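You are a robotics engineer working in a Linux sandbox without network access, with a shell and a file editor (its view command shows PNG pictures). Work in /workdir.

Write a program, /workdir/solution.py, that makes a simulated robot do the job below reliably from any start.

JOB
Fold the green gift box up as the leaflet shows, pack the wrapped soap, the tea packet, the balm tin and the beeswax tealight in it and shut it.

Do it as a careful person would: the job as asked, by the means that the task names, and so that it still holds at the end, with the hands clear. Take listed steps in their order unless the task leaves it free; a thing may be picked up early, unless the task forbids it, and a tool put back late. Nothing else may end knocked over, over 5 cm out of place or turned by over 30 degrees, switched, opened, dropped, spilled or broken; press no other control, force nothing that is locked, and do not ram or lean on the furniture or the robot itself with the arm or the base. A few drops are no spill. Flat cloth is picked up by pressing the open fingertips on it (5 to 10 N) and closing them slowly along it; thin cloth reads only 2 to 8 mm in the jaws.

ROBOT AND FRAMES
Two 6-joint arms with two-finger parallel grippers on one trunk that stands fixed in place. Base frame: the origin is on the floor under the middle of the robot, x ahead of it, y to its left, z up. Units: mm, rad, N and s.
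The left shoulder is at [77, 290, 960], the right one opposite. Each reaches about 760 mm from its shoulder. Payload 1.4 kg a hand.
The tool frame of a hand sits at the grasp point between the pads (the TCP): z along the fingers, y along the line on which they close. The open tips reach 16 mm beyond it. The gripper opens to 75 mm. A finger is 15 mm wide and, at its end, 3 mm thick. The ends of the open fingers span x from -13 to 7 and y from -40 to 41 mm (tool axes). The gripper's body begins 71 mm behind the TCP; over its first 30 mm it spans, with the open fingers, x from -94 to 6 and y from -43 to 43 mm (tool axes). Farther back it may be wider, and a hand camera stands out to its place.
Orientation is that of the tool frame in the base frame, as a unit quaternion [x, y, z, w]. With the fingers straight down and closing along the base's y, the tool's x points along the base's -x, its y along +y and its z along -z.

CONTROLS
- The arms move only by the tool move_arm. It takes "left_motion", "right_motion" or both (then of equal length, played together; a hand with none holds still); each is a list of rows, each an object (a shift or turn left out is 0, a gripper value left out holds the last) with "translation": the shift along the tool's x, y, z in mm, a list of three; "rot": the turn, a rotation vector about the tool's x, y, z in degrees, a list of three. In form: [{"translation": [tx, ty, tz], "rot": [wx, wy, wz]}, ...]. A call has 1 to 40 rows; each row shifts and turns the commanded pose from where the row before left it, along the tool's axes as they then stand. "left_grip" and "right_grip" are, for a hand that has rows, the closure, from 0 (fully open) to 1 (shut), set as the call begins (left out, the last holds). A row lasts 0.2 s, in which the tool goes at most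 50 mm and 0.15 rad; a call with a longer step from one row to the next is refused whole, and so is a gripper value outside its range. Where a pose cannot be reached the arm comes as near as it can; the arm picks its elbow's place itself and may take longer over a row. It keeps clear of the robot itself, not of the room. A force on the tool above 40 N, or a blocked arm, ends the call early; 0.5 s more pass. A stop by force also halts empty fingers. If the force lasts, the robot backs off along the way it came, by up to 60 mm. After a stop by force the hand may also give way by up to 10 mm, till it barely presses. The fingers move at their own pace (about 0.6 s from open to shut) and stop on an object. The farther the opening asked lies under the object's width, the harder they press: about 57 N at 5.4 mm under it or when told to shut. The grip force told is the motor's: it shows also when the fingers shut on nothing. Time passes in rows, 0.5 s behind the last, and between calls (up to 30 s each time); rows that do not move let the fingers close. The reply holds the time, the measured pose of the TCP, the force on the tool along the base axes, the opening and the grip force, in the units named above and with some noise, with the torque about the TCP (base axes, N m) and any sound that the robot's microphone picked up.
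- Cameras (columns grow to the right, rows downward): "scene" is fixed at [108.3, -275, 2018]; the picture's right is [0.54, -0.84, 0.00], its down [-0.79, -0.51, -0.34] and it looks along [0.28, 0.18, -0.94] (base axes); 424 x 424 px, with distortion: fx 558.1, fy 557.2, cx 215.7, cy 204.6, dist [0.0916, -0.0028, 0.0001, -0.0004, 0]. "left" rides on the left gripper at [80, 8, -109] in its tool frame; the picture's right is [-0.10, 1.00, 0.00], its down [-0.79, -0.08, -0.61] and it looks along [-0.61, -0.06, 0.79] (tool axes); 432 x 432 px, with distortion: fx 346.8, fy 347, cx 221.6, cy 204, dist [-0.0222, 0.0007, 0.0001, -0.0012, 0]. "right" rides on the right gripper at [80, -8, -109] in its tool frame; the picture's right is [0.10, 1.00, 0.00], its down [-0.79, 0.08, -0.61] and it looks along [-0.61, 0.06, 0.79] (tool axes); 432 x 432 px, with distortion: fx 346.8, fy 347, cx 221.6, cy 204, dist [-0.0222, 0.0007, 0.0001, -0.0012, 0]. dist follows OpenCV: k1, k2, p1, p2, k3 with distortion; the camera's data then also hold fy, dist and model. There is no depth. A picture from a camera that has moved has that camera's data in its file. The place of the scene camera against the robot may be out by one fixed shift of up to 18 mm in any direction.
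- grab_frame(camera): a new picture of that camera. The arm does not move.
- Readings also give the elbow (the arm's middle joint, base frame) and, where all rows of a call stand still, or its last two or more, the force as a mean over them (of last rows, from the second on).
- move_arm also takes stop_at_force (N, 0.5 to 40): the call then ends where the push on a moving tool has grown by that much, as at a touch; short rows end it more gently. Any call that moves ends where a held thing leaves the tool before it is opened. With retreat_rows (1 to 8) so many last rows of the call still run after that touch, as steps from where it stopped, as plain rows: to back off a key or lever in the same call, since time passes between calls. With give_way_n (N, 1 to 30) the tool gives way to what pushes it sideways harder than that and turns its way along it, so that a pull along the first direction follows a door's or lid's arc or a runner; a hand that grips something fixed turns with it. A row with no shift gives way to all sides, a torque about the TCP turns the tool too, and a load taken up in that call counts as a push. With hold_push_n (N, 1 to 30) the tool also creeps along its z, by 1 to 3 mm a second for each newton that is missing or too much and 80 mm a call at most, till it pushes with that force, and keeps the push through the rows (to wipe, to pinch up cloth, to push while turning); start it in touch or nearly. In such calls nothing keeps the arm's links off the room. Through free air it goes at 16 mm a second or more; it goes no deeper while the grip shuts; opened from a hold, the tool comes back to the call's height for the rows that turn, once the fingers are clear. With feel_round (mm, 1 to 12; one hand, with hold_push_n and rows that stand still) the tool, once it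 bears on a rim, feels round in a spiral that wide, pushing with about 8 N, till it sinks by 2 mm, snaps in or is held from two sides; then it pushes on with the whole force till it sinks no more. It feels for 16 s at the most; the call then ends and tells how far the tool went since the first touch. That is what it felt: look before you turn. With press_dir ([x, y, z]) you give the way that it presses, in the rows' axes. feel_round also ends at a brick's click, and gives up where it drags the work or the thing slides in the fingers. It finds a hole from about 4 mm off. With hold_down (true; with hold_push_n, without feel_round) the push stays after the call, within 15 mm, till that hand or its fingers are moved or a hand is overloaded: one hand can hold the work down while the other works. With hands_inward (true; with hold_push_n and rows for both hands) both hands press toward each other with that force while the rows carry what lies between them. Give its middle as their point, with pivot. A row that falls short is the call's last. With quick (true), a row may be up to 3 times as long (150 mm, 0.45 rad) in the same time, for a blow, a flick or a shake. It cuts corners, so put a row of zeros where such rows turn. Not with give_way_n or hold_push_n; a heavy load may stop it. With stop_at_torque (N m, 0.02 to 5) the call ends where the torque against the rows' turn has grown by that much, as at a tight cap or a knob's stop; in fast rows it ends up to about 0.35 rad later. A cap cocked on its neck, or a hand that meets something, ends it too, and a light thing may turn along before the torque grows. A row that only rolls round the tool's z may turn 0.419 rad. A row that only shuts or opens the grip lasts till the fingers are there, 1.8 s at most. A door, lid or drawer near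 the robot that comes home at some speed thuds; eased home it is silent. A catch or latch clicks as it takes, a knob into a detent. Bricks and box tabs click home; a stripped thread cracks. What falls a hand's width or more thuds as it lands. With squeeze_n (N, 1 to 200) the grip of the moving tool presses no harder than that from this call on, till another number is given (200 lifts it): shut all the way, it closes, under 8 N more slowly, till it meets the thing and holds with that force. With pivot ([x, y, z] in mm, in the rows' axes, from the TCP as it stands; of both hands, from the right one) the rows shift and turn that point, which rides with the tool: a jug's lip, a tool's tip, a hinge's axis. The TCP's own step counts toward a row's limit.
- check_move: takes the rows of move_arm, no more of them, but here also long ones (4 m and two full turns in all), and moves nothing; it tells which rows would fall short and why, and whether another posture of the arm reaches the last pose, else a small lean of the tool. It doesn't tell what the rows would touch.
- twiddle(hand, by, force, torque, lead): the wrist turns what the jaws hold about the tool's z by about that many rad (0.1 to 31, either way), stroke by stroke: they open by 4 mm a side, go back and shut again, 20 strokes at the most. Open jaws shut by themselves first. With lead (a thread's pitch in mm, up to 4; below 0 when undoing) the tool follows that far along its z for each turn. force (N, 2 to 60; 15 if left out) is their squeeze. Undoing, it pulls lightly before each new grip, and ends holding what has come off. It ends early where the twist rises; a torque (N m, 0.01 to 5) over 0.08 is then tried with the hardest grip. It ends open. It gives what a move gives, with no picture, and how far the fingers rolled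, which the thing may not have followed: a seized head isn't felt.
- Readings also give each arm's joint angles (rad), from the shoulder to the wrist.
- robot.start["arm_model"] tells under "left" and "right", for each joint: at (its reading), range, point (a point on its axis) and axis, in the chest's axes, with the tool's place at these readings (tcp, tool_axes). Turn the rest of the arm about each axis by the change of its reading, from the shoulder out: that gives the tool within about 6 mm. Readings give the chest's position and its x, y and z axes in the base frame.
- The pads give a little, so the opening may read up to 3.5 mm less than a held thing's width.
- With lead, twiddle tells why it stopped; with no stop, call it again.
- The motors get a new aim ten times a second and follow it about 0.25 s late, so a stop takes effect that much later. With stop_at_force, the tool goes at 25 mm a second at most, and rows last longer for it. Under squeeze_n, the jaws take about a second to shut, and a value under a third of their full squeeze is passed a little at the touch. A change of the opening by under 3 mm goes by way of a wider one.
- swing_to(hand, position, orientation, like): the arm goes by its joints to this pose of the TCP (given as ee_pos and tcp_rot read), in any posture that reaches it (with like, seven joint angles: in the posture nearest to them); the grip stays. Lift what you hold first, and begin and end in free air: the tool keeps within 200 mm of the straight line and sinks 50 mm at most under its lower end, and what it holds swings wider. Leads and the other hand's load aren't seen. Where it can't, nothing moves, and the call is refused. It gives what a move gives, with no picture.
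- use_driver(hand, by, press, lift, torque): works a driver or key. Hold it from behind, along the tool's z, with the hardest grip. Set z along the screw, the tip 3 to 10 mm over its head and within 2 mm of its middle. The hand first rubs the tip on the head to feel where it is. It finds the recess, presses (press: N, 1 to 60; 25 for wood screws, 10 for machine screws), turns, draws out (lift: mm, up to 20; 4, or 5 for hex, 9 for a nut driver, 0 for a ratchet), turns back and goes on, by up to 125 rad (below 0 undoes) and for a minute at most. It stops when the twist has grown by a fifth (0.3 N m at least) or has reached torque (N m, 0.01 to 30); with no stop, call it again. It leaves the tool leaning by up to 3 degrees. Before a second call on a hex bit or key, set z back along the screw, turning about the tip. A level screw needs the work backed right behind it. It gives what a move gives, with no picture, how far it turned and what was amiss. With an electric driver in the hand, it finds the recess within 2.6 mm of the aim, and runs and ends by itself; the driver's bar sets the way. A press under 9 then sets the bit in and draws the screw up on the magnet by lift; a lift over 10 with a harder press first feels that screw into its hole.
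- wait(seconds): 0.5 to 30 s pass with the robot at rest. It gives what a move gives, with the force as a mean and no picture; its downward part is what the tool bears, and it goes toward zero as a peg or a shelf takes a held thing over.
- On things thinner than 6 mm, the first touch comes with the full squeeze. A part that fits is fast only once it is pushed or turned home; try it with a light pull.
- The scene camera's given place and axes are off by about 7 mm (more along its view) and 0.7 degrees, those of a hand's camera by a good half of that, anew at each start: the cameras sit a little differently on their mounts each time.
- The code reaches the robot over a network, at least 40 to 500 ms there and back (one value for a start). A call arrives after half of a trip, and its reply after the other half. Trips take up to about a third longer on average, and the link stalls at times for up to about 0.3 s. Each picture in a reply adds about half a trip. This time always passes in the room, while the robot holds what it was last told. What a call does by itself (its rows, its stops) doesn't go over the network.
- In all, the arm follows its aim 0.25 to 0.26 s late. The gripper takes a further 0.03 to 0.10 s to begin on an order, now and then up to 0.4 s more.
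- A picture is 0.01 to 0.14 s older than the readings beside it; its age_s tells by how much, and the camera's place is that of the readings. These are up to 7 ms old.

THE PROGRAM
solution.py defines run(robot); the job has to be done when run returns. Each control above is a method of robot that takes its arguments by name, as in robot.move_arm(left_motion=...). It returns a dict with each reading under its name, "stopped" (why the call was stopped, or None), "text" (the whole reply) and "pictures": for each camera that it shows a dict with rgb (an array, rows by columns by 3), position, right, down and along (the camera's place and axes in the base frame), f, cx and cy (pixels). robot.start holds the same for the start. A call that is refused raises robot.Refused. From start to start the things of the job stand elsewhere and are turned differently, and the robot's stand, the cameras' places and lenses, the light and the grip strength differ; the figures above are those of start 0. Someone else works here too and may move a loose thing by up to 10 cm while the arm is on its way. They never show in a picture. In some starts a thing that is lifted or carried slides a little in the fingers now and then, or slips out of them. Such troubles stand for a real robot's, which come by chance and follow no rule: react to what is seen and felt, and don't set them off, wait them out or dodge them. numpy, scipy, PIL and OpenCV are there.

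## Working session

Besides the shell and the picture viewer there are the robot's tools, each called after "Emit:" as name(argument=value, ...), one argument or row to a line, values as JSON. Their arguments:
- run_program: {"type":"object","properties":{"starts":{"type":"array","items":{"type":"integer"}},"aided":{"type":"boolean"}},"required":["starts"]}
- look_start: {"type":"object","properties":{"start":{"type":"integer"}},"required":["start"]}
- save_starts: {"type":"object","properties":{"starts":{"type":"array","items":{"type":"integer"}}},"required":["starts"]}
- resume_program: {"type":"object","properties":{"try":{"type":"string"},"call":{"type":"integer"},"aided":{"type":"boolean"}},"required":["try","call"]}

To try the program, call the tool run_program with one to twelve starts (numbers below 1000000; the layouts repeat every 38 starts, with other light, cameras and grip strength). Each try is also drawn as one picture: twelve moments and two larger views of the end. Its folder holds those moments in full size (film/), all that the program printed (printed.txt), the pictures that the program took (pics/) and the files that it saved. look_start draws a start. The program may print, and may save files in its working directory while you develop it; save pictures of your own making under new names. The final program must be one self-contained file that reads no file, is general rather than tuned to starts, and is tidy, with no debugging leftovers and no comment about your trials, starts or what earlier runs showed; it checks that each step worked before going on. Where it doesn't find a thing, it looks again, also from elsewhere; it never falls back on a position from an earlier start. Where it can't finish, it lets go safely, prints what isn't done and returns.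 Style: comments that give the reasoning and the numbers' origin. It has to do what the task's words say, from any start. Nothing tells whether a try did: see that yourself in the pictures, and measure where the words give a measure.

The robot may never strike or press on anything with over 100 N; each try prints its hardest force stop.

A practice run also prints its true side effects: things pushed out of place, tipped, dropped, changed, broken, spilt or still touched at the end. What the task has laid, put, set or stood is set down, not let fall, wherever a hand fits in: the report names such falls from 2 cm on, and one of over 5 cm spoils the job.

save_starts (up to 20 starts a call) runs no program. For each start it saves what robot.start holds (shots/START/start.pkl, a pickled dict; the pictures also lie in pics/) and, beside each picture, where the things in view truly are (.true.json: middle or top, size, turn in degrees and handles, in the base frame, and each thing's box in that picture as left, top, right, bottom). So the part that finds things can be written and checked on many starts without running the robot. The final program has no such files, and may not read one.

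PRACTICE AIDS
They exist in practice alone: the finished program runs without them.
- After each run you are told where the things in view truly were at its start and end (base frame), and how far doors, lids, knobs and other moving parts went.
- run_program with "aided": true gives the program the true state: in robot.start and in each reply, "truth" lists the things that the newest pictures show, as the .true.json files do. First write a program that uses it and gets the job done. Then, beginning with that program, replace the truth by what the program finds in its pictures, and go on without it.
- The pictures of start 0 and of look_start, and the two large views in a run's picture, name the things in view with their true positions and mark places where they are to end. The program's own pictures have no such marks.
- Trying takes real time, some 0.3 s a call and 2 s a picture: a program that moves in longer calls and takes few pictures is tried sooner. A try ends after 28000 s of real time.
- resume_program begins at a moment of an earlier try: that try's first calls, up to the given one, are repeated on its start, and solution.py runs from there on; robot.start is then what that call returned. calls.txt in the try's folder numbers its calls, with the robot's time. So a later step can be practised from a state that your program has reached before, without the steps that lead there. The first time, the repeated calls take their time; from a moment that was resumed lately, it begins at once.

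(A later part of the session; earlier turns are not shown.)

Emit:
run_program(
  starts=[54,55,56,57,58,59,60,61,62,63,64,65],
  aided=true,
)

```text
start 54: the program ran to its end; ended at 1277 s after 676 calls; force stops 0; side effects: none; picture: runs/064_start54/film.png
truly, at the start (base frame, mm): green gift box middle [467.0, -330.0, 731.0], turned -4.0 degrees; wrapped soap middle [488.0, 204.0, 739.0], turned 128.0 degrees; green gift box inside top [467.0, -328.0, 733.0], turned -4.0 degrees; tea packet middle [392.0, 214.0, 739.0], turned -22.0 degrees; balm tin middle [546.0, 13.0, 739.0], turned -135.0 degrees; beeswax tealight middle [354.0, 0.0, 738.0], turned -128.0 degrees; green gift box left back ear middle [362.0, -230.0, 731.0], turned to 0.0 degrees (shut 90.0, open 0.0); green gift box left side middle [356.0, -323.0, 731.0], turned to 0.0 degrees (shut 90.0, open 0.0); green gift box back wall middle [473.0, -236.0, 731.0], turned to -0.0 degrees (shut 90.0, open 0.0); green gift box left lid wing middle [379.0, -139.0, 731.0], turned to 0.0 degrees (shut 90.0, open 0.0); green gift box lid middle [479.0, -148.0, 731.0], turned to -0.0 degrees (shut 90.0, open 0.0); green gift box left front ear middle [350.0, -418.0, 731.0], turned to -0.0 degrees (shut 90.0, open 0.0); green gift box front wall middle [461.0, -424.0, 731.0], turned to -0.0 degrees (shut 90.0, open 0.0); green gift box lid flap middle [484.0, -64.0, 731.0], turned to 0.0 degrees (shut 90.0, open 0.0); green gift box right back ear middle [584.0, -244.0, 731.0], turned to 0.0 degrees (shut 90.0, open 0.0); green gift box right lid wing middle [579.0, -151.0, 731.0], turned to 0.0 degrees (shut 90.0, open 0.0)
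truly, at the end (base frame, mm): green gift box middle [343.0, -106.0, 731.0], turned 1.0 degrees; green gift box inside top [343.0, -105.0, 733.0], turned 1.0 degrees; mould tube middle [402.0, 370.0, 772.0], turned -90.0 degrees; green gift box wall top middle [344.0, -172.0, 781.0], turned to 89.0 degrees (shut 90.0, open 0.0); green gift box front wall middle [344.0, -176.0, 756.0], turned to 89.4 degrees (shut 90.0, open 0.0); green gift box inner wall middle [344.0, -168.0, 756.0], turned to 90.1 degrees (shut 90.0, open 0.0); green gift box lid flap middle [344.0, -164.0, 757.0], turned to 85.8 degrees (shut 90.0, open 0.0); mould tube middle [487.0, 370.0, 772.0], turned -90.0 degrees; green gift box lid middle [343.0, -99.0, 779.0], turned to 93.8 degrees (shut 90.0, open 0.0); green gift box left side middle [256.0, -107.0, 756.0], turned to 89.8 degrees (shut 90.0, open 0.0); green gift box left lid wing middle [261.0, -103.0, 761.0], turned to 89.2 degrees (shut 90.0, open 0.0); green gift box right side middle [430.0, -105.0, 756.0], turned to 89.8 degrees (shut 90.0, open 0.0); green gift box left back ear middle [283.0, -41.0, 756.0], turned to 89.4 degrees (shut 90.0, open 0.0); green gift box back wall middle [342.0, -36.0, 756.0], turned to 87.5 degrees (shut 90.0, open 0.0)
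truly, parts that move: green gift box left back ear turns from 90 (shut) to 0 (open) degrees: 0 at the start, -45.5 to 161.3 on the way, 89.4 at the end; green gift box left side turns from 90 (shut) to 0 (open) degrees: 0 at the start, 0 to 152.7 on the way, 89.8 at the end; green gift box back wall turns from 90 (shut) to 0 (open) degrees: -0 at the start, -6.5 to 90.6 on the way, 87.5 at the end; green gift box left lid wing turns from 90 (shut) to 0 (open) degrees: 0 at the start, 0 to 164.3 on the way, 89.2 at the end; green gift box lid turns from 90 (shut) to 0 (open) degrees: -0 at the start, -0.2 to 95.3 on the way, 93.8 at the end; green gift box left front ear turns from 90 (shut) to 0 (open) degrees: -0 at the start, -51.6 to 161.2 on the way, 89.6 at the end; green gift box front wall turns from 90 (shut) to 0 (open) degrees: -0 at the start, -0 to 90.7 on the way, 89.4 at the end; green gift box lid flap turns from 90 (shut) to 0 (open) degrees: 0 at the start, 0 to 114.3 on the way, 85.8 at the end
The box is folded, packed and shut.
676 end front 89 top 89 inner 90 back 88 lid 94 flap 86 side+ 90 side- 90 front ear+ 90 front ear- 90 back ear+ 90 back ear- 89 wing+ 92 wing- 89 cpu 51

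start 55: the program ran to its end; ended at 1244 s after 657 calls; force stops 0; side effects: none; picture: runs/064_start55/film.png
truly, at the start (base frame, mm): green gift box middle [438.0, -136.0, 731.0], turned 10.0 degrees; wrapped soap middle [459.0, 225.0, 739.0], turned 127.0 degrees; green gift box inside top [438.0, -135.0, 733.0], turned 10.0 degrees; tea packet middle [575.0, 286.0, 739.0], turned 163.0 degrees; balm tin middle [363.0, 275.0, 739.0], turned -120.0 degrees; beeswax tealight middle [458.0, 305.0, 738.0], turned -120.0 degrees; green gift box left back ear middle [312.0, -64.0, 731.0], turned to 0.0 degrees (shut 90.0, open 0.0); green gift box left lid wing middle [306.0, 28.0, 731.0], turned to 0.0 degrees (shut 90.0, open 0.0); green gift box left side middle [329.0, -156.0, 731.0], turned to 0.0 degrees (shut 90.0, open 0.0); green gift box back wall middle [421.0, -44.0, 731.0], turned to -0.0 degrees (shut 90.0, open 0.0); green gift box lid middle [406.0, 43.0, 731.0], turned to -0.0 degrees (shut 90.0, open 0.0); mould tube middle [402.0, 545.0, 772.0], turned -90.0 degrees; mould tube middle [402.0, 470.0, 772.0], turned -90.0 degrees; green gift box lid flap middle [391.0, 126.0, 731.0], turned to 0.0 degrees (shut 90.0, open 0.0); green gift box left front ear middle [346.0, -250.0, 731.0], turned to -0.0 degrees (shut 90.0, open 0.0); green gift box right lid wing middle [504.0, 64.0, 731.0], turned to 0.0 degrees (shut 90.0, open 0.0)
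truly, at the end (base frame, mm): green gift box inside top [343.0, -117.0, 733.0], turned -15.0 degrees; green gift box wall top middle [325.0, -182.0, 780.0], turned to 90.7 degrees (shut 90.0, open 0.0); mould tube middle [402.0, 470.0, 772.0], turned -90.0 degrees; green gift box front wall middle [324.0, -186.0, 756.0], turned to 89.4 degrees (shut 90.0, open 0.0); green gift box inner wall middle [326.0, -179.0, 756.0], turned to 88.9 degrees (shut 90.0, open 0.0); green gift box lid flap middle [327.0, -175.0, 755.0], turned to 84.3 degrees (shut 90.0, open 0.0); green gift box lid middle [344.0, -112.0, 778.0], turned to 94.8 degrees (shut 90.0, open 0.0); mould tube middle [487.0, 470.0, 772.0], turned -90.0 degrees; mould tube middle [402.0, 545.0, 772.0], turned -90.0 degrees; green gift box right side middle [426.0, -142.0, 756.0], turned to 89.8 degrees (shut 90.0, open 0.0); green gift box left lid wing middle [267.0, -93.0, 759.0], turned to 97.0 degrees (shut 90.0, open 0.0); green gift box left side middle [259.0, -96.0, 756.0], turned to 89.9 degrees (shut 90.0, open 0.0); green gift box back wall middle [361.0, -51.0, 756.0], turned to 87.6 degrees (shut 90.0, open 0.0); green gift box left back ear middle [303.0, -39.0, 756.0], turned to 89.4 degrees (shut 90.0, open 0.0); wick pin middle [632.0, 453.0, 800.0], turned -90.0 degrees; wick pin middle [632.0, 487.0, 800.0], turned -90.0 degrees
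truly, parts that move: green gift box left back ear turns from 90 (shut) to 0 (open) degrees: 0 at the start, -74.5 to 163.1 on the way, 89.4 at the end; green gift box left lid wing turns from 90 (shut) to 0 (open) degrees: 0 at the start, 0 to 172 on the way, 97 at the end; green gift box left side turns from 90 (shut) to 0 (open) degrees: 0 at the start, 0 to 159.8 on the way, 89.9 at the end; green gift box back wall turns from 90 (shut) to 0 (open) degrees: -0 at the start, -3.3 to 90.7 on the way, 87.6 at the end; green gift box lid turns from 90 (shut) to 0 (open) degrees: -0 at the start, -0.2 to 95.3 on the way, 94.8 at the end; green gift box lid flap turns from 90 (shut) to 0 (open) degrees: 0 at the start, 0 to 137.8 on the way, 84.3 at the end; green gift box left front ear turns from 90 (shut) to 0 (open) degrees: -0 at the start, -74.5 to 162.2 on the way, 89.6 at the end; green gift box right lid wing turns from 90 (shut) to 0 (open) degrees: 0 at the start, 0 to 164.2 on the way, 91.4 at the end
Trouble: stopped in row 2 (left hand): the arm was blocked (hand on something outside)
The box is folded, packed and shut.
657 end front 89 top 91 inner 89 back 88 lid 95 flap 84 side+ 90 side- 90 front ear+ 90 front ear- 90 back ear+ 90 back ear- 89 wing+ 91 wing- 97 cpu 59

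start 56: the program ran to its end; ended at 1490 s after 700 calls; force stops 0; side effects: none; picture: runs/064_start56/film.png
truly, at the start (base frame, mm): green gift box middle [398.0, -283.0, 731.0], turned -7.0 degrees; wrapped soap middle [296.0, 25.0, 739.0], turned 77.0 degrees; green gift box inside top [398.0, -282.0, 733.0], turned -7.0 degrees; tea packet middle [395.0, 101.0, 739.0], turned 116.0 degrees; balm tin middle [393.0, 307.0, 739.0], turned 120.0 degrees; beeswax tealight middle [514.0, 33.0, 738.0], turned -87.0 degrees; mould tube middle [352.0, 420.0, 772.0], turned -90.0 degrees; mould tube middle [352.0, 495.0, 772.0], turned -90.0 degrees; green gift box left back ear middle [299.0, -177.0, 731.0], turned to 0.0 degrees (shut 90.0, open 0.0); green gift box back wall middle [409.0, -190.0, 731.0], turned to -0.0 degrees (shut 90.0, open 0.0); green gift box left side middle [287.0, -270.0, 731.0], turned to 0.0 degrees (shut 90.0, open 0.0); mould tube middle [437.0, 420.0, 772.0], turned -90.0 degrees; mould tube middle [437.0, 495.0, 772.0], turned -90.0 degrees; green gift box left lid wing middle [320.0, -87.0, 731.0], turned to 0.0 degrees (shut 90.0, open 0.0); green gift box lid middle [420.0, -103.0, 731.0], turned to -0.0 degrees (shut 90.0, open 0.0); green gift box left front ear middle [276.0, -364.0, 731.0], turned to -0.0 degrees (shut 90.0, open 0.0)
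truly, at the end (base frame, mm): green gift box inside top [407.0, -105.0, 733.0], turned 26.0 degrees; mould tube middle [352.0, 495.0, 772.0], turned -90.0 degrees; green gift box left front ear middle [385.0, -191.0, 756.0], turned to 89.6 degrees (shut 90.0, open 0.0); green gift box left side middle [330.0, -144.0, 756.0], turned to 90.1 degrees (shut 90.0, open 0.0); green gift box left lid wing middle [333.0, -138.0, 759.0], turned to 92.8 degrees (shut 90.0, open 0.0); green gift box wall top middle [437.0, -166.0, 780.0], turned to 93.5 degrees (shut 90.0, open 0.0); green gift box front wall middle [438.0, -169.0, 756.0], turned to 89.4 degrees (shut 90.0, open 0.0); green gift box inner wall middle [435.0, -162.0, 756.0], turned to 85.7 degrees (shut 90.0, open 0.0); green gift box lid flap middle [433.0, -158.0, 755.0], turned to 85.0 degrees (shut 90.0, open 0.0); green gift box lid middle [405.0, -100.0, 778.0], turned to 94.7 degrees (shut 90.0, open 0.0); wick pin middle [582.0, 403.0, 800.0], turned -90.0 degrees; wick pin middle [582.0, 437.0, 800.0], turned -90.0 degrees; wick pin middle [582.0, 471.0, 800.0], turned -90.0 degrees; green gift box back wall middle [377.0, -43.0, 756.0], turned to 87.6 degrees (shut 90.0, open 0.0); wick pin middle [582.0, 505.0, 800.0], turned -90.0 degrees; green gift box right lid wing middle [478.0, -67.0, 759.0], turned to 93.4 degrees (shut 90.0, open 0.0)
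truly, parts that move: green gift box left back ear turns from 90 (shut) to 0 (open) degrees: 0 at the start, -73.8 to 161.6 on the way, 89.6 at the end; green gift box back wall turns from 90 (shut) to 0 (open) degrees: -0 at the start, -3.9 to 90.6 on the way, 87.6 at the end; green gift box left side turns from 90 (shut) to 0 (open) degrees: 0 at the start, 0 to 159.3 on the way, 90.1 at the end; green gift box left lid wing turns from 90 (shut) to 0 (open) degrees: 0 at the start, 0 to 166.7 on the way, 92.8 at the end; green gift box lid turns from 90 (shut) to 0 (open) degrees: -0 at the start, -0.1 to 95.4 on the way, 94.7 at the end; green gift box left front ear turns from 90 (shut) to 0 (open) degrees: -0 at the start, -73.8 to 161.4 on the way, 89.6 at the end; green gift box wall top turns from 90 (shut) to 0 (open) degrees: -0 at the start, -0 to 150.6 on the way, 93.5 at the end; green gift box front wall turns from 90 (shut) to 0 (open) degrees: -0 at the start, -0 to 90.6 on the way, 89.4 at the end
The box is folded, packed and shut.
700 end front 89 top 94 inner 86 back 88 lid 95 flap 85 side+ 90 side- 90 front ear+ 90 front ear- 90 back ear+ 90 back ear- 90 wing+ 93 wing- 93 cpu 69

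start 57: the program ran to its end; ended at 1598 s after 737 calls; force stops 3, the hardest at 40 N; side effects: none; picture: runs/064_start57/film.png
truly, at the start (base frame, mm): green gift box middle [396.0, -121.0, 731.0], turned 9.0 degrees; wrapped soap middle [287.0, 224.0, 739.0], turned -91.0 degrees; green gift box inside top [395.0, -120.0, 733.0], turned 9.0 degrees; tea packet middle [340.0, 333.0, 739.0], turned -2.0 degrees; balm tin middle [415.0, 407.0, 739.0], turned -110.0 degrees; beeswax tealight middle [462.0, 180.0, 738.0], turned -125.0 degrees; green gift box left back ear middle [272.0, -47.0, 731.0], turned to 0.0 degrees (shut 90.0, open 0.0); green gift box left lid wing middle [268.0, 46.0, 731.0], turned to 0.0 degrees (shut 90.0, open 0.0); green gift box back wall middle [381.0, -29.0, 731.0], turned to -0.0 degrees (shut 90.0, open 0.0); green gift box left side middle [286.0, -139.0, 731.0], turned to 0.0 degrees (shut 90.0, open 0.0); green gift box lid middle [367.0, 59.0, 731.0], turned to -0.0 degrees (shut 90.0, open 0.0); green gift box lid flap middle [354.0, 142.0, 731.0], turned to 0.0 degrees (shut 90.0, open 0.0); green gift box left front ear middle [301.0, -232.0, 731.0], turned to -0.0 degrees (shut 90.0, open 0.0); green gift box right lid wing middle [466.0, 77.0, 731.0], turned to 0.0 degrees (shut 90.0, open 0.0); green gift box right back ear middle [491.0, -12.0, 731.0], turned to 0.0 degrees (shut 90.0, open 0.0); green gift box front wall middle [410.0, -214.0, 731.0], turned to -0.0 degrees (shut 90.0, open 0.0)
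truly, at the end (base frame, mm): green gift box middle [382.0, -82.0, 731.0], turned -1.0 degrees; mould tube middle [302.0, 520.0, 772.0], turned -90.0 degrees; green gift box left front ear middle [324.0, -147.0, 756.0], turned to 89.6 degrees (shut 90.0, open 0.0); green gift box wall top middle [381.0, -148.0, 781.0], turned to 87.0 degrees (shut 90.0, open 0.0); green gift box front wall middle [381.0, -151.0, 756.0], turned to 89.4 degrees (shut 90.0, open 0.0); green gift box inner wall middle [381.0, -144.0, 757.0], turned to 92.1 degrees (shut 90.0, open 0.0); mould tube middle [387.0, 520.0, 772.0], turned -90.0 degrees; green gift box left side middle [296.0, -81.0, 756.0], turned to 90.6 degrees (shut 90.0, open 0.0); green gift box left lid wing middle [300.0, -76.0, 759.0], turned to 90.5 degrees (shut 90.0, open 0.0); green gift box lid middle [382.0, -75.0, 777.0], turned to 95.3 degrees (shut 90.0, open 0.0); mould tube middle [302.0, 595.0, 772.0], turned -90.0 degrees; wick pin middle [532.0, 503.0, 800.0], turned -90.0 degrees; mould tube middle [387.0, 595.0, 772.0], turned -90.0 degrees; wick pin middle [532.0, 537.0, 800.0], turned -90.0 degrees; green gift box right side middle [468.0, -83.0, 756.0], turned to 89.8 degrees (shut 90.0, open 0.0); green gift box left back ear middle [324.0, -15.0, 756.0], turned to 89.5 degrees (shut 90.0, open 0.0)
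truly, parts that move: green gift box left back ear turns from 90 (shut) to 0 (open) degrees: 0 at the start, -75 to 165.6 on the way, 89.5 at the end; green gift box left lid wing turns from 90 (shut) to 0 (open) degrees: 0 at the start, 0 to 163.5 on the way, 90.5 at the end; green gift box back wall turns from 90 (shut) to 0 (open) degrees: -0 at the start, -5.3 to 90.6 on the way, 87.6 at the end; green gift box left side turns from 90 (shut) to 0 (open) degrees: 0 at the start, 0 to 160 on the way, 90.6 at the end; green gift box lid turns from 90 (shut) to 0 (open) degrees: -0 at the start, -0.1 to 95.3 on the way, 95.3 at the end; green gift box lid flap turns from 90 (shut) to 0 (open) degrees: 0 at the start, 0 to 119.5 on the way, 84.3 at the end; green gift box left front ear turns from 90 (shut) to 0 (open) degrees: -0 at the start, -75.1 to 159.9 on the way, 89.6 at the end; green gift box right lid wing turns from 90 (shut) to 0 (open) degrees: 0 at the start, 0 to 164.7 on the way, 95.1 at the end
Trouble: the robot cut a move short
Trouble: stopped in row 5 (left hand): the force on the tool passed its limit at 40 N (the readings are from after the stop)
The box is folded, packed and shut.
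737 end front 89 top 87 inner 92 back 88 lid 95 flap 84 side+ 89 side- 91 front ear+ 90 front ear- 90 back ear+ 89 back ear- 90 wing+ 95 wing- 90 cpu 69

start 58: the program ran to its end; ended at 1593 s after 765 calls; force stops 0; side effects: none; picture: runs/064_start58/film.png
truly, at the start (base frame, mm): green gift box middle [472.0, -227.0, 731.0], turned -11.0 degrees; wrapped soap middle [449.0, 254.0, 739.0], turned 115.0 degrees; green gift box inside top [472.0, -225.0, 733.0], turned -11.0 degrees; tea packet middle [447.0, 146.0, 739.0], turned -2.0 degrees; balm tin middle [403.0, 63.0, 739.0], turned 4.0 degrees; beeswax tealight middle [584.0, 149.0, 738.0], turned -172.0 degrees; green gift box left side middle [363.0, -206.0, 731.0], turned to -0.0 degrees (shut 90.0, open 0.0); green gift box left back ear middle [380.0, -114.0, 731.0], turned to 0.0 degrees (shut 90.0, open 0.0); green gift box back wall middle [489.0, -135.0, 731.0], turned to -0.0 degrees (shut 90.0, open 0.0); green gift box left front ear middle [345.0, -299.0, 731.0], turned to -0.0 degrees (shut 90.0, open 0.0); green gift box left lid wing middle [408.0, -26.0, 731.0], turned to 0.0 degrees (shut 90.0, open 0.0); green gift box front wall middle [454.0, -319.0, 731.0], turned to -0.0 degrees (shut 90.0, open 0.0); green gift box wall top middle [449.0, -346.0, 731.0], turned to -0.0 degrees (shut 90.0, open 0.0); green gift box lid middle [506.0, -48.0, 731.0], turned to -0.0 degrees (shut 90.0, open 0.0); green gift box inner wall middle [444.0, -373.0, 731.0], turned to -0.0 degrees (shut 90.0, open 0.0); green gift box right side middle [581.0, -248.0, 731.0], turned to -0.0 degrees (shut 90.0, open 0.0)
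truly, at the end (base frame, mm): green gift box middle [404.0, -62.0, 731.0], turned 28.0 degrees; wrapped soap middle [388.0, -101.0, 742.0], turned 26.0 degrees; mould tube middle [452.0, 420.0, 772.0], turned -90.0 degrees; green gift box left front ear middle [384.0, -147.0, 756.0], turned to 89.6 degrees (shut 90.0, open 0.0); green gift box left lid wing middle [331.0, -97.0, 767.0], turned to 94.8 degrees (shut 90.0, open 0.0); green gift box left side middle [327.0, -102.0, 756.0], turned to 90.0 degrees (shut 90.0, open 0.0); green gift box wall top middle [435.0, -120.0, 780.0], turned to 92.6 degrees (shut 90.0, open 0.0); green gift box lid flap middle [431.0, -113.0, 769.0], turned to 88.7 degrees (shut 90.0, open 0.0); green gift box front wall middle [436.0, -123.0, 756.0], turned to 89.5 degrees (shut 90.0, open 0.0); green gift box inner wall middle [433.0, -118.0, 756.0], turned to 87.9 degrees (shut 90.0, open 0.0); mould tube middle [537.0, 420.0, 772.0], turned -90.0 degrees; green gift box lid middle [400.0, -55.0, 785.0], turned to 89.2 degrees (shut 90.0, open 0.0); mould tube middle [537.0, 495.0, 772.0], turned -90.0 degrees; green gift box back wall middle [371.0, 0.0, 756.0], turned to 87.1 degrees (shut 90.0, open 0.0); green gift box right lid wing middle [474.0, -22.0, 766.0], turned to 94.2 degrees (shut 90.0, open 0.0); green gift box right side middle [480.0, -22.0, 756.0], turned to 90.0 degrees (shut 90.0, open 0.0)
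truly, parts that move: green gift box left side turns from 90 (shut) to 0 (open) degrees: -0 at the start, -0 to 159.6 on the way, 90 at the end; green gift box left back ear turns from 90 (shut) to 0 (open) degrees: 0 at the start, -74 to 160.6 on the way, 89.4 at the end; green gift box back wall turns from 90 (shut) to 0 (open) degrees: -0 at the start, -1.5 to 90.5 on the way, 87.1 at the end; green gift box left front ear turns from 90 (shut) to 0 (open) degrees: -0 at the start, -74 to 161.1 on the way, 89.6 at the end; green gift box left lid wing turns from 90 (shut) to 0 (open) degrees: 0 at the start, 0 to 166.2 on the way, 94.8 at the end; green gift box front wall turns from 90 (shut) to 0 (open) degrees: -0 at the start, -0 to 90.5 on the way, 89.5 at the end; green gift box wall top turns from 90 (shut) to 0 (open) degrees: -0 at the start, -0.1 to 155.1 on the way, 92.6 at the end; green gift box lid turns from 90 (shut) to 0 (open) degrees: -0 at the start, -0.3 to 89.2 on the way, 89.2 at the end
Trouble: there is no room for the hands at the back ear+
The box is folded, packed and shut.
765 end front 90 top 93 inner 88 back 87 lid 89 flap 89 side+ 90 side- 90 front ear+ 90 front ear- 90 back ear+ 89 back ear- 89 wing+ 94 wing- 95 cpu 66

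start 59: the program ran to its end; ended at 1420 s after 730 calls; force stops 0; side effects: none; picture: runs/064_start59/film.png
truly, at the start (base frame, mm): green gift box middle [413.0, -226.0, 731.0], turned 1.0 degrees; wrapped soap middle [337.0, 206.0, 739.0], turned 113.0 degrees; green gift box inside top [413.0, -224.0, 733.0], turned 1.0 degrees; tea packet middle [416.0, 133.0, 739.0], turned 174.0 degrees; balm tin middle [355.0, 332.0, 739.0], turned -72.0 degrees; beeswax tealight middle [313.0, 120.0, 738.0], turned 90.0 degrees; green gift box left back ear middle [300.0, -134.0, 731.0], turned to 0.0 degrees (shut 90.0, open 0.0); green gift box left lid wing middle [309.0, -42.0, 731.0], turned to 0.0 degrees (shut 90.0, open 0.0); green gift box back wall middle [411.0, -132.0, 731.0], turned to -0.0 degrees (shut 90.0, open 0.0); green gift box lid middle [410.0, -43.0, 731.0], turned to -0.0 degrees (shut 90.0, open 0.0); green gift box left side middle [302.0, -228.0, 731.0], turned to 0.0 degrees (shut 90.0, open 0.0); green gift box lid flap middle [408.0, 41.0, 731.0], turned to 0.0 degrees (shut 90.0, open 0.0); green gift box right lid wing middle [510.0, -39.0, 731.0], turned to 0.0 degrees (shut 90.0, open 0.0); green gift box right back ear middle [522.0, -130.0, 731.0], turned to 0.0 degrees (shut 90.0, open 0.0); mould tube middle [352.0, 420.0, 772.0], turned -90.0 degrees; green gift box left front ear middle [303.0, -322.0, 731.0], turned to -0.0 degrees (shut 90.0, open 0.0)
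truly, at the end (base frame, mm): green gift box middle [354.0, -159.0, 731.0], turned -17.0 degrees; green gift box wall top middle [335.0, -222.0, 781.0], turned to 86.0 degrees (shut 90.0, open 0.0); green gift box front wall middle [334.0, -225.0, 756.0], turned to 89.4 degrees (shut 90.0, open 0.0); green gift box lid flap middle [337.0, -214.0, 760.0], turned to 87.0 degrees (shut 90.0, open 0.0); green gift box inner wall middle [336.0, -218.0, 757.0], turned to 93.1 degrees (shut 90.0, open 0.0); green gift box lid middle [356.0, -152.0, 780.0], turned to 92.7 degrees (shut 90.0, open 0.0); green gift box left lid wing middle [277.0, -131.0, 762.0], turned to 92.6 degrees (shut 90.0, open 0.0); green gift box left side middle [271.0, -134.0, 756.0], turned to 89.8 degrees (shut 90.0, open 0.0); green gift box right side middle [437.0, -183.0, 756.0], turned to 89.9 degrees (shut 90.0, open 0.0); green gift box back wall middle [374.0, -91.0, 756.0], turned to 87.4 degrees (shut 90.0, open 0.0); green gift box left back ear middle [316.0, -78.0, 756.0], turned to 89.4 degrees (shut 90.0, open 0.0); box leaflet middle [686.0, -190.0, 863.0], turned -91.0 degrees
truly, parts that move: green gift box left back ear turns from 90 (shut) to 0 (open) degrees: 0 at the start, -70.6 to 163.3 on the way, 89.4 at the end; green gift box left lid wing turns from 90 (shut) to 0 (open) degrees: 0 at the start, 0 to 163.9 on the way, 92.6 at the end; green gift box back wall turns from 90 (shut) to 0 (open) degrees: -0 at the start, -4.5 to 90.5 on the way, 87.4 at the end; green gift box lid turns from 90 (shut) to 0 (open) degrees: -0 at the start, -0.2 to 95.3 on the way, 92.7 at the end; green gift box left side turns from 90 (shut) to 0 (open) degrees: 0 at the start, 0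 to 158.6 on the way, 89.8 at the end; green gift box lid flap turns from 90 (shut) to 0 (open) degrees: 0 at the start, 0 to 130.8 on the way, 87 at the end; green gift box right lid wing turns from 90 (shut) to 0 (open) degrees: 0 at the start, 0 to 162.4 on the way, 92.5 at the end; green gift box right back ear turns from 90 (shut) to 0 (open) degrees: 0 at the start, -73.6 to 165.3 on the way, 89.6 at the end
The box is folded, packed and shut.
730 end front 89 top 86 inner 93 back 87 lid 93 flap 87 side+ 90 side- 90 front ear+ 90 front ear- 90 back ear+ 90 back ear- 89 wing+ 92 wing- 93 cpu 74

start 60: the program ran to its end; ended at 1615 s after 803 calls; force stops 0; side effects: none; picture: runs/064_start60/film.png
truly, at the start (base frame, mm): green gift box middle [457.0, -177.0, 731.0], turned 179.0 degrees; wrapped soap middle [564.0, 52.0, 739.0], turned 122.0 degrees; green gift box inside top [457.0, -179.0, 733.0], turned 179.0 degrees; tea packet middle [625.0, 171.0, 739.0], turned 108.0 degrees; balm tin middle [424.0, 64.0, 739.0], turned -155.0 degrees; beeswax tealight middle [515.0, 132.0, 738.0], turned -33.0 degrees; green gift box right side middle [346.0, -176.0, 731.0], turned to -0.0 degrees (shut 90.0, open 0.0); mould tube middle [402.0, 445.0, 772.0], turned -90.0 degrees; mould tube middle [402.0, 370.0, 772.0], turned -90.0 degrees; green gift box right front ear middle [348.0, -81.0, 731.0], turned to -0.0 degrees (shut 90.0, open 0.0); green gift box right back ear middle [345.0, -269.0, 731.0], turned to 0.0 degrees (shut 90.0, open 0.0); mould tube middle [487.0, 445.0, 772.0], turned -90.0 degrees; green gift box front wall middle [459.0, -83.0, 731.0], turned to -0.0 degrees (shut 90.0, open 0.0); green gift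 box back wall middle [456.0, -271.0, 731.0], turned to -0.0 degrees (shut 90.0, open 0.0); green gift box wall top middle [459.0, -56.0, 731.0], turned to -0.0 degrees (shut 90.0, open 0.0); mould tube middle [487.0, 370.0, 772.0], turned -90.0 degrees
truly, at the end (base frame, mm): green gift box middle [495.0, 128.0, 731.0], turned 169.0 degrees; mould tube middle [402.0, 370.0, 772.0], turned -90.0 degrees; mould tube middle [402.0, 445.0, 772.0], turned -90.0 degrees; mould tube middle [487.0, 370.0, 772.0], turned -90.0 degrees; mould tube middle [487.0, 445.0, 772.0], turned -90.0 degrees; green gift box right lid wing middle [415.0, 140.0, 769.0], turned to 92.5 degrees (shut 90.0, open 0.0); green gift box right side middle [410.0, 144.0, 756.0], turned to 90.4 degrees (shut 90.0, open 0.0); green gift box wall top middle [507.0, 193.0, 780.0], turned to 94.9 degrees (shut 90.0, open 0.0); green gift box lid flap middle [506.0, 184.0, 774.0], turned to 91.0 degrees (shut 90.0, open 0.0); green gift box front wall middle [508.0, 196.0, 756.0], turned to 89.5 degrees (shut 90.0, open 0.0); green gift box inner wall middle [507.0, 189.0, 756.0], turned to 84.3 degrees (shut 90.0, open 0.0); green gift box lid middle [494.0, 120.0, 787.0], turned to 86.9 degrees (shut 90.0, open 0.0); wick pin middle [632.0, 353.0, 800.0], turned -90.0 degrees; wick pin middle [632.0, 387.0, 800.0], turned -90.0 degrees; wick pin middle [632.0, 421.0, 800.0], turned -90.0 degrees; green gift box back wall middle [482.0, 59.0, 756.0], turned to 86.9 degrees (shut 90.0, open 0.0)
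truly, parts that move: green gift box right side turns from 90 (shut) to 0 (open) degrees: -0 at the start, -0 to 160 on the way, 90.4 at the end; green gift box right front ear turns from 90 (shut) to 0 (open) degrees: -0 at the start, -75.4 to 161.9 on the way, 89.6 at the end; green gift box right back ear turns from 90 (shut) to 0 (open) degrees: 0 at the start, -75.4 to 164.5 on the way, 89.4 at the end; green gift box front wall turns from 90 (shut) to 0 (open) degrees: -0 at the start, -0.5 to 90.6 on the way, 89.5 at the end; green gift box back wall turns from 90 (shut) to 0 (open) degrees: -0 at the start, -3.2 to 90.5 on the way, 86.9 at the end; green gift box wall top turns from 90 (shut) to 0 (open) degrees: -0 at the start, -0.2 to 156 on the way, 94.9 at the end; green gift box right lid wing turns from 90 (shut) to 0 (open) degrees: 0 at the start, 0 to 163.5 on the way, 92.5 at the end; green gift box lid turns from 90 (shut) to 0 (open) degrees: -0 at the start, -0.2 to 90.5 on the way, 86.9 at the end
The box is folded, packed and shut.
803 end front 90 top 95 inner 84 back 87 lid 87 flap 91 side+ 90 side- 90 front ear+ 90 front ear- 90 back ear+ 89 back ear- 89 wing+ 92 wing- 93 cpu 58

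start 61: the program ran to its end; ended at 1342 s after 673 calls; force stops 1, the hardest at 40 N; side effects: none; picture: runs/064_start61/film.png
truly, at the start (base frame, mm): green gift box middle [416.0, -222.0, 731.0], turned -6.0 degrees; wrapped soap middle [549.0, 119.0, 739.0], turned 131.0 degrees; green gift box inside top [416.0, -220.0, 733.0], turned -6.0 degrees; tea packet middle [535.0, 231.0, 739.0], turned 143.0 degrees; balm tin middle [449.0, 179.0, 739.0], turned 107.0 degrees; beeswax tealight middle [371.0, 233.0, 738.0], turned 21.0 degrees; green gift box left back ear middle [315.0, -118.0, 731.0], turned to 0.0 degrees (shut 90.0, open 0.0); green gift box back wall middle [425.0, -128.0, 731.0], turned to -0.0 degrees (shut 90.0, open 0.0); green gift box left side middle [305.0, -210.0, 731.0], turned to -0.0 degrees (shut 90.0, open 0.0); green gift box left lid wing middle [334.0, -27.0, 731.0], turned to 0.0 degrees (shut 90.0, open 0.0); green gift box lid middle [434.0, -40.0, 731.0], turned to -0.0 degrees (shut 90.0, open 0.0); green gift box lid flap middle [442.0, 43.0, 731.0], turned to 0.0 degrees (shut 90.0, open 0.0); green gift box right back ear middle [535.0, -140.0, 731.0], turned to 0.0 degrees (shut 90.0, open 0.0); green gift box left front ear middle [296.0, -305.0, 731.0], turned to -0.0 degrees (shut 90.0, open 0.0); green gift box front wall middle [406.0, -315.0, 731.0], turned to -0.0 degrees (shut 90.0, open 0.0); green gift box right side middle [526.0, -233.0, 731.0], turned to -0.0 degrees (shut 90.0, open 0.0)
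truly, at the end (base frame, mm): green gift box middle [342.0, -111.0, 731.0], turned -15.0 degrees; mould tube middle [402.0, 420.0, 772.0], turned -90.0 degrees; green gift box wall top middle [326.0, -175.0, 781.0], turned to 90.4 degrees (shut 90.0, open 0.0); green gift box front wall middle [325.0, -178.0, 756.0], turned to 89.4 degrees (shut 90.0, open 0.0); green gift box inner wall middle [327.0, -171.0, 756.0], turned to 88.7 degrees (shut 90.0, open 0.0); green gift box lid flap middle [328.0, -167.0, 758.0], turned to 86.3 degrees (shut 90.0, open 0.0); green gift box left front ear middle [270.0, -160.0, 756.0], turned to 89.6 degrees (shut 90.0, open 0.0); mould tube middle [402.0, 495.0, 772.0], turned -90.0 degrees; mould tube middle [487.0, 420.0, 772.0], turned -90.0 degrees; green gift box lid middle [344.0, -104.0, 779.0], turned to 93.4 degrees (shut 90.0, open 0.0); mould tube middle [487.0, 495.0, 772.0], turned -90.0 degrees; green gift box right side middle [426.0, -132.0, 756.0], turned to 89.8 degrees (shut 90.0, open 0.0); green gift box left lid wing middle [265.0, -86.0, 761.0], turned to 93.9 degrees (shut 90.0, open 0.0); green gift box left side middle [258.0, -89.0, 756.0], turned to 89.8 degrees (shut 90.0, open 0.0); green gift box back wall middle [360.0, -43.0, 756.0], turned to 87.5 degrees (shut 90.0, open 0.0); green gift box left back ear middle [302.0, -32.0, 756.0], turned to 89.4 degrees (shut 90.0, open 0.0)
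truly, parts that move: green gift box left back ear turns from 90 (shut) to 0 (open) degrees: 0 at the start, -61.7 to 162.1 on the way, 89.4 at the end; green gift box back wall turns from 90 (shut) to 0 (open) degrees: -0 at the start, -3 to 90.5 on the way, 87.5 at the end; green gift box left side turns from 90 (shut) to 0 (open) degrees: -0 at the start, -0 to 155.8 on the way, 89.8 at the end; green gift box left lid wing turns from 90 (shut) to 0 (open) degrees: 0 at the start, 0 to 168.1 on the way, 93.9 at the end; green gift box lid turns from 90 (shut) to 0 (open) degrees: -0 at the start, -0.2 to 94.9 on the way, 93.4 at the end; green gift box lid flap turns from 90 (shut) to 0 (open) degrees: 0 at the start, 0 to 133.1 on the way, 86.3 at the end; green gift box right back ear turns from 90 (shut) to 0 (open) degrees: 0 at the start, -70.9 to 160.2 on the way, 89.6 at the end; green gift box left front ear turns from 90 (shut) to 0 (open) degrees: -0 at the start, -61.8 to 160.1 on the way, 89.6 at the end
The box is folded, packed and shut.
673 end front 89 top 90 inner 89 back 88 lid 93 flap 86 side+ 90 side- 90 front ear+ 90 front ear- 90 back ear+ 90 back ear- 89 wing+ 92 wing- 94 cpu 59

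start 62: the program ran to its end; ended at 2317 s after 1011 calls; force stops 0; side effects: none; picture: runs/064_start62/film.png
truly, at the start (base frame, mm): green gift box middle [518.0, -349.0, 731.0], turned 21.0 degrees; wrapped soap middle [505.0, 42.0, 739.0], turned 160.0 degrees; green gift box inside top [518.0, -347.0, 733.0], turned 21.0 degrees; tea packet middle [566.0, 241.0, 739.0], turned 78.0 degrees; balm tin middle [651.0, 104.0, 739.0], turned -23.0 degrees; beeswax tealight middle [360.0, -8.0, 738.0], turned -40.0 degrees; mould tube middle [452.0, 395.0, 772.0], turned -90.0 degrees; green gift box left back ear middle [382.0, -301.0, 731.0], turned to 0.0 degrees (shut 90.0, open 0.0); green gift box left lid wing middle [359.0, -211.0, 731.0], turned to 0.0 degrees (shut 90.0, open 0.0); green gift box left side middle [414.0, -388.0, 731.0], turned to 0.0 degrees (shut 90.0, open 0.0); green gift box back wall middle [485.0, -261.0, 731.0], turned to -0.0 degrees (shut 90.0, open 0.0); mould tube middle [452.0, 320.0, 772.0], turned -90.0 degrees; pouring pan middle [422.0, 600.0, 737.0], turned -90.0 degrees; green gift box lid middle [454.0, -178.0, 731.0], turned to 0.0 degrees (shut 90.0, open 0.0); mould tube middle [537.0, 395.0, 772.0], turned -90.0 degrees; wick bar middle [502.0, 600.0, 736.0], turned -90.0 degrees
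truly, at the end (base frame, mm): green gift box middle [487.0, -223.0, 731.0], turned 28.0 degrees; wrapped soap middle [454.0, -254.0, 742.0], turned -162.0 degrees; green gift box inside top [486.0, -221.0, 733.0], turned 28.0 degrees; tea packet middle [437.0, -214.0, 742.0], turned 20.0 degrees; balm tin middle [518.0, -189.0, 742.0], turned 13.0 degrees; beeswax tealight middle [531.0, -239.0, 741.0], turned 35.0 degrees; green gift box left lid wing middle [383.0, -197.0, 832.0], turned to 96.1 degrees (shut 90.0, open 0.0); green gift box lid flap middle [444.0, -141.0, 910.0], turned to -52.3 degrees (shut 90.0, open 0.0); green gift box left side middle [411.0, -263.0, 756.0], turned to 91.6 degrees (shut 90.0, open 0.0); mould tube middle [452.0, 320.0, 772.0], turned -90.0 degrees; mould tube middle [452.0, 395.0, 772.0], turned -90.0 degrees; green gift box left back ear middle [405.0, -193.0, 755.0], turned to 93.0 degrees (shut 90.0, open 0.0); green gift box lid middle [445.0, -143.0, 832.0], turned to 50.6 degrees (shut 90.0, open 0.0); green gift box wall top middle [517.0, -281.0, 780.0], turned to 92.9 degrees (shut 90.0, open 0.0); green gift box inner wall middle [516.0, -278.0, 756.0], turned to 86.2 degrees (shut 90.0, open 0.0); green gift box front wall middle [519.0, -284.0, 756.0], turned to 89.4 degrees (shut 90.0, open 0.0)
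truly, parts that move: green gift box left back ear turns from 90 (shut) to 0 (open) degrees: 0 at the start, -44.2 to 162.5 on the way, 93 at the end; green gift box left lid wing turns from 90 (shut) to 0 (open) degrees: 0 at the start, 0 to 167.1 on the way, 96.1 at the end; green gift box left side turns from 90 (shut) to 0 (open) degrees: 0 at the start, 0 to 152.6 on the way, 91.6 at the end; green gift box back wall turns from 90 (shut) to 0 (open) degrees: -0 at the start, -2.4 to 90.6 on the way, 49.4 at the end; green gift box lid turns from 90 (shut) to 0 (open) degrees: 0 at the start, -0.1 to 88.2 on the way, 50.6 at the end; green gift box left front ear turns from 90 (shut) to 0 (open) degrees: -0 at the start, -51.4 to 162.6 on the way, 89.6 at the end; green gift box front wall turns from 90 (shut) to 0 (open) degrees: -0 at the start, -0 to 90.6 on the way, 89.4 at the end; green gift box wall top turns from 90 (shut) to 0 (open) degrees: -0 at the start, -0 to 156.6 on the way, 92.9 at the end
Not done: the lid does not stay folded
1011 end front 89 top 93 inner 86 back 49 lid 51 flap -52 side+ 90 side- 92 front ear+ 90 front ear- 90 back ear+ 92 back ear- 93 wing+ 86 wing- 96 cpu 125

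start 63: the program ran to its end; ended at 595 s after 288 calls; force stops 0; side effects: none; picture: runs/064_start63/film.png
truly, at the start (base frame, mm): green gift box middle [547.0, -211.0, 731.0], turned 28.0 degrees; wrapped soap middle [462.0, 228.0, 739.0], turned -86.0 degrees; green gift box inside top [546.0, -209.0, 733.0], turned 28.0 degrees; tea packet middle [555.0, 109.0, 739.0], turned -144.0 degrees; balm tin middle [575.0, 200.0, 739.0], turned 27.0 degrees; beeswax tealight middle [667.0, -5.0, 738.0], turned -14.0 degrees; green gift box left lid wing middle [371.0, -96.0, 731.0], turned to 0.0 degrees (shut 90.0, open 0.0); green gift box left back ear middle [405.0, -182.0, 731.0], turned to 0.0 degrees (shut 90.0, open 0.0); green gift box lid middle [460.0, -51.0, 731.0], turned to -0.0 degrees (shut 90.0, open 0.0); green gift box lid flap middle [420.0, 23.0, 731.0], turned to 0.0 degrees (shut 90.0, open 0.0); green gift box back wall middle [503.0, -128.0, 731.0], turned to -0.0 degrees (shut 90.0, open 0.0); green gift box left side middle [450.0, -264.0, 731.0], turned to 0.0 degrees (shut 90.0, open 0.0); green gift box right lid wing middle [547.0, 0.0, 731.0], turned to 0.0 degrees (shut 90.0, open 0.0); mould tube middle [502.0, 370.0, 772.0], turned -90.0 degrees; green gift box right back ear middle [600.0, -76.0, 731.0], turned to 0.0 degrees (shut 90.0, open 0.0); green gift box left front ear middle [495.0, -347.0, 731.0], turned to -0.0 degrees (shut 90.0, open 0.0)
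truly, at the end (base frame, mm): green gift box middle [574.0, -225.0, 732.0], turned 30.0 degrees; green gift box inside top [573.0, -224.0, 733.0], turned 30.0 degrees; beeswax tealight middle [667.0, -5.0, 738.0], turned -14.0 degrees; green gift box left side middle [478.0, -280.0, 737.0], turned to 11.9 degrees (shut 90.0, open 0.0); green gift box left back ear middle [432.0, -199.0, 737.0], turned to -0.0 degrees (shut 90.0, open 0.0); green gift box left front ear middle [525.0, -362.0, 737.0], turned to 0.2 degrees (shut 90.0, open 0.0); green gift box left lid wing middle [396.0, -114.0, 732.0], turned to 0.1 degrees (shut 90.0, open 0.0); green gift box back wall middle [528.0, -144.0, 731.0], turned to 0.0 degrees (shut 90.0, open 0.0); green gift box lid middle [484.0, -67.0, 731.0], turned to -0.0 degrees (shut 90.0, open 0.0); green gift box front wall middle [620.0, -307.0, 732.0], turned to -0.0 degrees (shut 90.0, open 0.0); green gift box wall top middle [634.0, -331.0, 732.0], turned to 0.6 degrees (shut 90.0, open 0.0); green gift box lid flap middle [443.0, 6.0, 732.0], turned to 0.4 degrees (shut 90.0, open 0.0); green gift box inner wall middle [648.0, -355.0, 732.0], turned to -0.0 degrees (shut 90.0, open 0.0); green gift box right side middle [650.0, -182.0, 756.0], turned to 89.5 degrees (shut 90.0, open 0.0); green gift box right back ear middle [621.0, -98.0, 756.0], turned to -36.8 degrees (shut 90.0, open 0.0)
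truly, parts that move: green gift box left lid wing turns from 90 (shut) to 0 (open) degrees: 0 at the start, 0 to 0.1 on the way, 0.1 at the end; green gift box left back ear turns from 90 (shut) to 0 (open) degrees: 0 at the start, 0 to 0 on the way, -0 at the end; green gift box lid turns from 90 (shut) to 0 (open) degrees: -0 at the start, -0.2 to 0.1 on the way, -0 at the end; green gift box lid flap turns from 90 (shut) to 0 (open) degrees: 0 at the start, 0 to 0.5 on the way, 0.4 at the end; green gift box back wall turns from 90 (shut) to 0 (open) degrees: -0 at the start, -0.4 to 0.2 on the way, 0 at the end; green gift box left side turns from 90 (shut) to 0 (open) degrees: 0 at the start, 0 to 40 on the way, 11.9 at the end; green gift box right lid wing turns from 90 (shut) to 0 (open) degrees: 0 at the start, 0 to 0.2 on the way, 0.2 at the end; green gift box right back ear turns from 90 (shut) to 0 (open) degrees: 0 at the start, -74 to 0.1 on the way, -36.8 at the end
Trouble: the hand does not come to rest over the tea packet
Trouble: stopped in row 2 (left hand): the arm was blocked
Trouble: there is no room for the hands at the side-
Trouble: there is no room for the hands at the side-
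Trouble: there is no room for the hands at the side-
Trouble: there is no room for the hands at the side-
Trouble: there is no room for the hands at the side-
Trouble: there is no room for the hands at the side-
Trouble: there is no room for the hands at the side-
Trouble: there is no room for the hands at the side-
Trouble: there is no room for the hands at the side-
Trouble: there is no room for the hands at the side-
Trouble: there is no room for the hands at the side-
Not done: there is no room for the hands at the side-
288 end side+ 90 side- 12 front ear+ -37 back ear+ -37 cpu 112

start 64: the program ran to its end; ended at 1546 s after 756 calls; force stops 1, the hardest at 40 N; side effects: none; picture: runs/064_start64/film.png
truly, at the start (base frame, mm): green gift box middle [350.0, -197.0, 731.0], turned -18.0 degrees; wrapped soap middle [488.0, 132.0, 739.0], turned 119.0 degrees; green gift box inside top [350.0, -196.0, 733.0], turned -18.0 degrees; tea packet middle [355.0, 195.0, 739.0], turned -85.0 degrees; balm tin middle [256.0, 101.0, 739.0], turned -75.0 degrees; beeswax tealight middle [274.0, 218.0, 738.0], turned 10.0 degrees; green gift box left back ear middle [274.0, -74.0, 731.0], turned to 0.0 degrees (shut 90.0, open 0.0); green gift box lid flap middle [434.0, 55.0, 731.0], turned to 0.0 degrees (shut 90.0, open 0.0); green gift box left lid wing middle [313.0, 10.0, 731.0], turned to 0.0 degrees (shut 90.0, open 0.0); green gift box left side middle [244.0, -162.0, 731.0], turned to -0.0 degrees (shut 90.0, open 0.0); mould tube middle [387.0, 420.0, 772.0], turned -90.0 degrees; mould tube middle [302.0, 420.0, 772.0], turned -90.0 degrees; green gift box back wall middle [379.0, -108.0, 731.0], turned to -0.0 degrees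 (shut 90.0, open 0.0); wick pin middle [532.0, 403.0, 800.0], turned -90.0 degrees; green gift box lid middle [407.0, -24.0, 731.0], turned to -0.0 degrees (shut 90.0, open 0.0); green gift box left front ear middle [214.0, -252.0, 731.0], turned to -0.0 degrees (shut 90.0, open 0.0)
truly, at the end (base frame, mm): green gift box middle [368.0, -109.0, 731.0], turned 3.0 degrees; wrapped soap middle [332.0, -133.0, 742.0], turned -180.0 degrees; mould tube middle [302.0, 495.0, 772.0], turned -90.0 degrees; green gift box wall top middle [371.0, -175.0, 780.0], turned to 94.9 degrees (shut 90.0, open 0.0); green gift box front wall middle [372.0, -178.0, 756.0], turned to 89.5 degrees (shut 90.0, open 0.0); green gift box lid flap middle [371.0, -167.0, 761.0], turned to 87.1 degrees (shut 90.0, open 0.0); green gift box inner wall middle [371.0, -171.0, 756.0], turned to 84.3 degrees (shut 90.0, open 0.0); green gift box left lid wing middle [287.0, -109.0, 762.0], turned to 93.3 degrees (shut 90.0, open 0.0); green gift box left side middle [282.0, -113.0, 756.0], turned to 90.0 degrees (shut 90.0, open 0.0); green gift box lid middle [368.0, -102.0, 781.0], turned to 92.4 degrees (shut 90.0, open 0.0); green gift box right lid wing middle [448.0, -101.0, 762.0], turned to 96.2 degrees (shut 90.0, open 0.0); green gift box right side middle [454.0, -105.0, 756.0], turned to 90.5 degrees (shut 90.0, open 0.0); green gift box back wall middle [364.0, -39.0, 756.0], turned to 87.4 degrees (shut 90.0, open 0.0); box leaflet middle [658.0, -141.0, 863.0], turned -92.0 degrees
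truly, parts that move: green gift box left back ear turns from 90 (shut) to 0 (open) degrees: 0 at the start, -58.3 to 162.5 on the way, 89.4 at the end; green gift box lid flap turns from 90 (shut) to 0 (open) degrees: 0 at the start, 0 to 130.1 on the way, 87.1 at the end; green gift box left lid wing turns from 90 (shut) to 0 (open) degrees: 0 at the start, 0 to 164.2 on the way, 93.3 at the end; green gift box left side turns from 90 (shut) to 0 (open) degrees: -0 at the start, -0 to 154.7 on the way, 90 at the end; green gift box back wall turns from 90 (shut) to 0 (open) degrees: -0 at the start, -4.2 to 90.6 on the way, 87.4 at the end; green gift box lid turns from 90 (shut) to 0 (open) degrees: -0 at the start, -0.2 to 95.3 on the way, 92.4 at the end; green gift box left front ear turns from 90 (shut) to 0 (open) degrees: -0 at the start, -51.2 to 162.1 on the way, 89.6 at the end; green gift box inner wall turns from 90 (shut) to 0 (open) degrees: 0 at the start, 0 to 109.7 on the way, 84.3 at the end
Trouble: the robot cut a move short
The box is folded, packed and shut.
756 end front 90 top 95 inner 84 back 87 lid 92 flap 87 side+ 90 side- 90 front ear+ 90 front ear- 90 back ear+ 90 back ear- 89 wing+ 96 wing- 93 cpu 84

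start 65: the program ran to its end; ended at 1295 s after 545 calls; force stops 0; side effects: sampler front is still touched; sampler inner is still touched; picture: runs/064_start65/film.png
truly, at the start (base frame, mm): green gift box middle [407.0, -114.0, 731.0], turned 18.0 degrees; wrapped soap middle [583.0, 252.0, 739.0], turned 31.0 degrees; green gift box inside top [407.0, -112.0, 733.0], turned 18.0 degrees; tea packet middle [311.0, 367.0, 739.0], turned -136.0 degrees; balm tin middle [399.0, 304.0, 739.0], turned 21.0 degrees; beeswax tealight middle [449.0, 428.0, 738.0], turned 62.0 degrees; green gift box lid flap middle [327.0, 140.0, 731.0], turned to 0.0 degrees (shut 90.0, open 0.0); green gift box left back ear middle [273.0, -58.0, 731.0], turned to 0.0 degrees (shut 90.0, open 0.0); green gift box left lid wing middle [255.0, 32.0, 731.0], turned to 0.0 degrees (shut 90.0, open 0.0); green gift box back wall middle [379.0, -24.0, 731.0], turned to -0.0 degrees (shut 90.0, open 0.0); green gift box left side middle [301.0, -147.0, 731.0], turned to 0.0 degrees (shut 90.0, open 0.0); green gift box lid middle [352.0, 60.0, 731.0], turned to 0.0 degrees (shut 90.0, open 0.0); green gift box right lid wing middle [447.0, 93.0, 731.0], turned to 0.0 degrees (shut 90.0, open 0.0); green gift box left front ear middle [330.0, -238.0, 731.0], turned to -0.0 degrees (shut 90.0, open 0.0); mould tube middle [352.0, 520.0, 772.0], turned -90.0 degrees; green gift box right back ear middle [485.0, 9.0, 731.0], turned to 0.0 degrees (shut 90.0, open 0.0)
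truly, at the end (base frame, mm): green gift box middle [332.0, -269.0, 912.0], turned 0.0 degrees; wrapped soap middle [614.0, 367.0, 739.0], turned -1.0 degrees; green gift box inside top [331.0, -267.0, 914.0], turned 0.0 degrees; tea packet middle [311.0, 373.0, 739.0], turned -139.0 degrees; balm tin middle [544.0, 437.0, 739.0], turned 21.0 degrees; beeswax tealight middle [449.0, 428.0, 738.0], turned 62.0 degrees; green gift box wall top middle [315.0, -335.0, 960.0], turned to 57.5 degrees (shut 90.0, open 0.0); green gift box inner wall middle [323.0, -332.0, 939.0], turned to 121.5 degrees (shut 90.0, open 0.0); green gift box front wall middle [324.0, -338.0, 935.0], turned to 90.6 degrees (shut 90.0, open 0.0); green gift box left front ear middle [270.0, -335.0, 916.0], turned to 90.0 degrees (shut 90.0, open 0.0); green gift box left side middle [242.0, -269.0, 908.0], turned to 91.0 degrees (shut 90.0, open 0.0); green gift box right side middle [405.0, -269.0, 963.0], turned to 90.8 degrees (shut 90.0, open 0.0); green gift box left back ear middle [268.0, -202.0, 917.0], turned to 87.7 degrees (shut 90.0, open 0.0); green gift box right back ear middle [379.0, -202.0, 955.0], turned to 87.3 degrees (shut 90.0, open 0.0); green gift box back wall middle [337.0, -183.0, 896.0], turned to -48.4 degrees (shut 90.0, open 0.0); green gift box lid middle [359.0, -126.0, 832.0], turned to -2.3 degrees (shut 90.0, open 0.0)
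truly, parts that move: green gift box lid flap turns from 90 (shut) to 0 (open) degrees: 0 at the start, -1.1 to 0.4 on the way, -1 at the end; green gift box left back ear turns from 90 (shut) to 0 (open) degrees: 0 at the start, -72.6 to 158.6 on the way, 87.7 at the end; green gift box left lid wing turns from 90 (shut) to 0 (open) degrees: 0 at the start, -1.4 to 0.4 on the way, -1.4 at the end; green gift box back wall turns from 90 (shut) to 0 (open) degrees: -0 at the start, -67.5 to 16 on the way, -48.4 at the end; green gift box left side turns from 90 (shut) to 0 (open) degrees: 0 at the start, 0 to 159.2 on the way, 91 at the end; green gift box lid turns from 90 (shut) to 0 (open) degrees: 0 at the start, -12.4 to 9.9 on the way, -2.3 at the end; green gift box right lid wing turns from 90 (shut) to 0 (open) degrees: 0 at the start, -0.8 to 0.7 on the way, -0.8 at the end; green gift box left front ear turns from 90 (shut) to 0 (open) degrees: -0 at the start, -72.6 to 162.4 on the way, 90 at the end
Trouble: the inner wall does not go down
Trouble: the box does not look as it should
Trouble: the box does not look as it should
Trouble: the box does not look as it should
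Trouble: the box does not look as it should
Trouble: the box does not look as it should
Trouble: the box does not look as it should
Trouble: the box does not look as it should
Trouble: the box does not look as it should
Trouble: the box does not look as it should
Trouble: the box does not look as it should
Trouble: the box does not look as it should
Trouble: the box does not look as it should
Not done: the box does not look as it should
545 end front 91 top 58 inner 122 back -48 lid -2 side+ 91 side- 91 front ear+ 90 front ear- 90 back ear+ 87 back ear- 88 cpu 136
```

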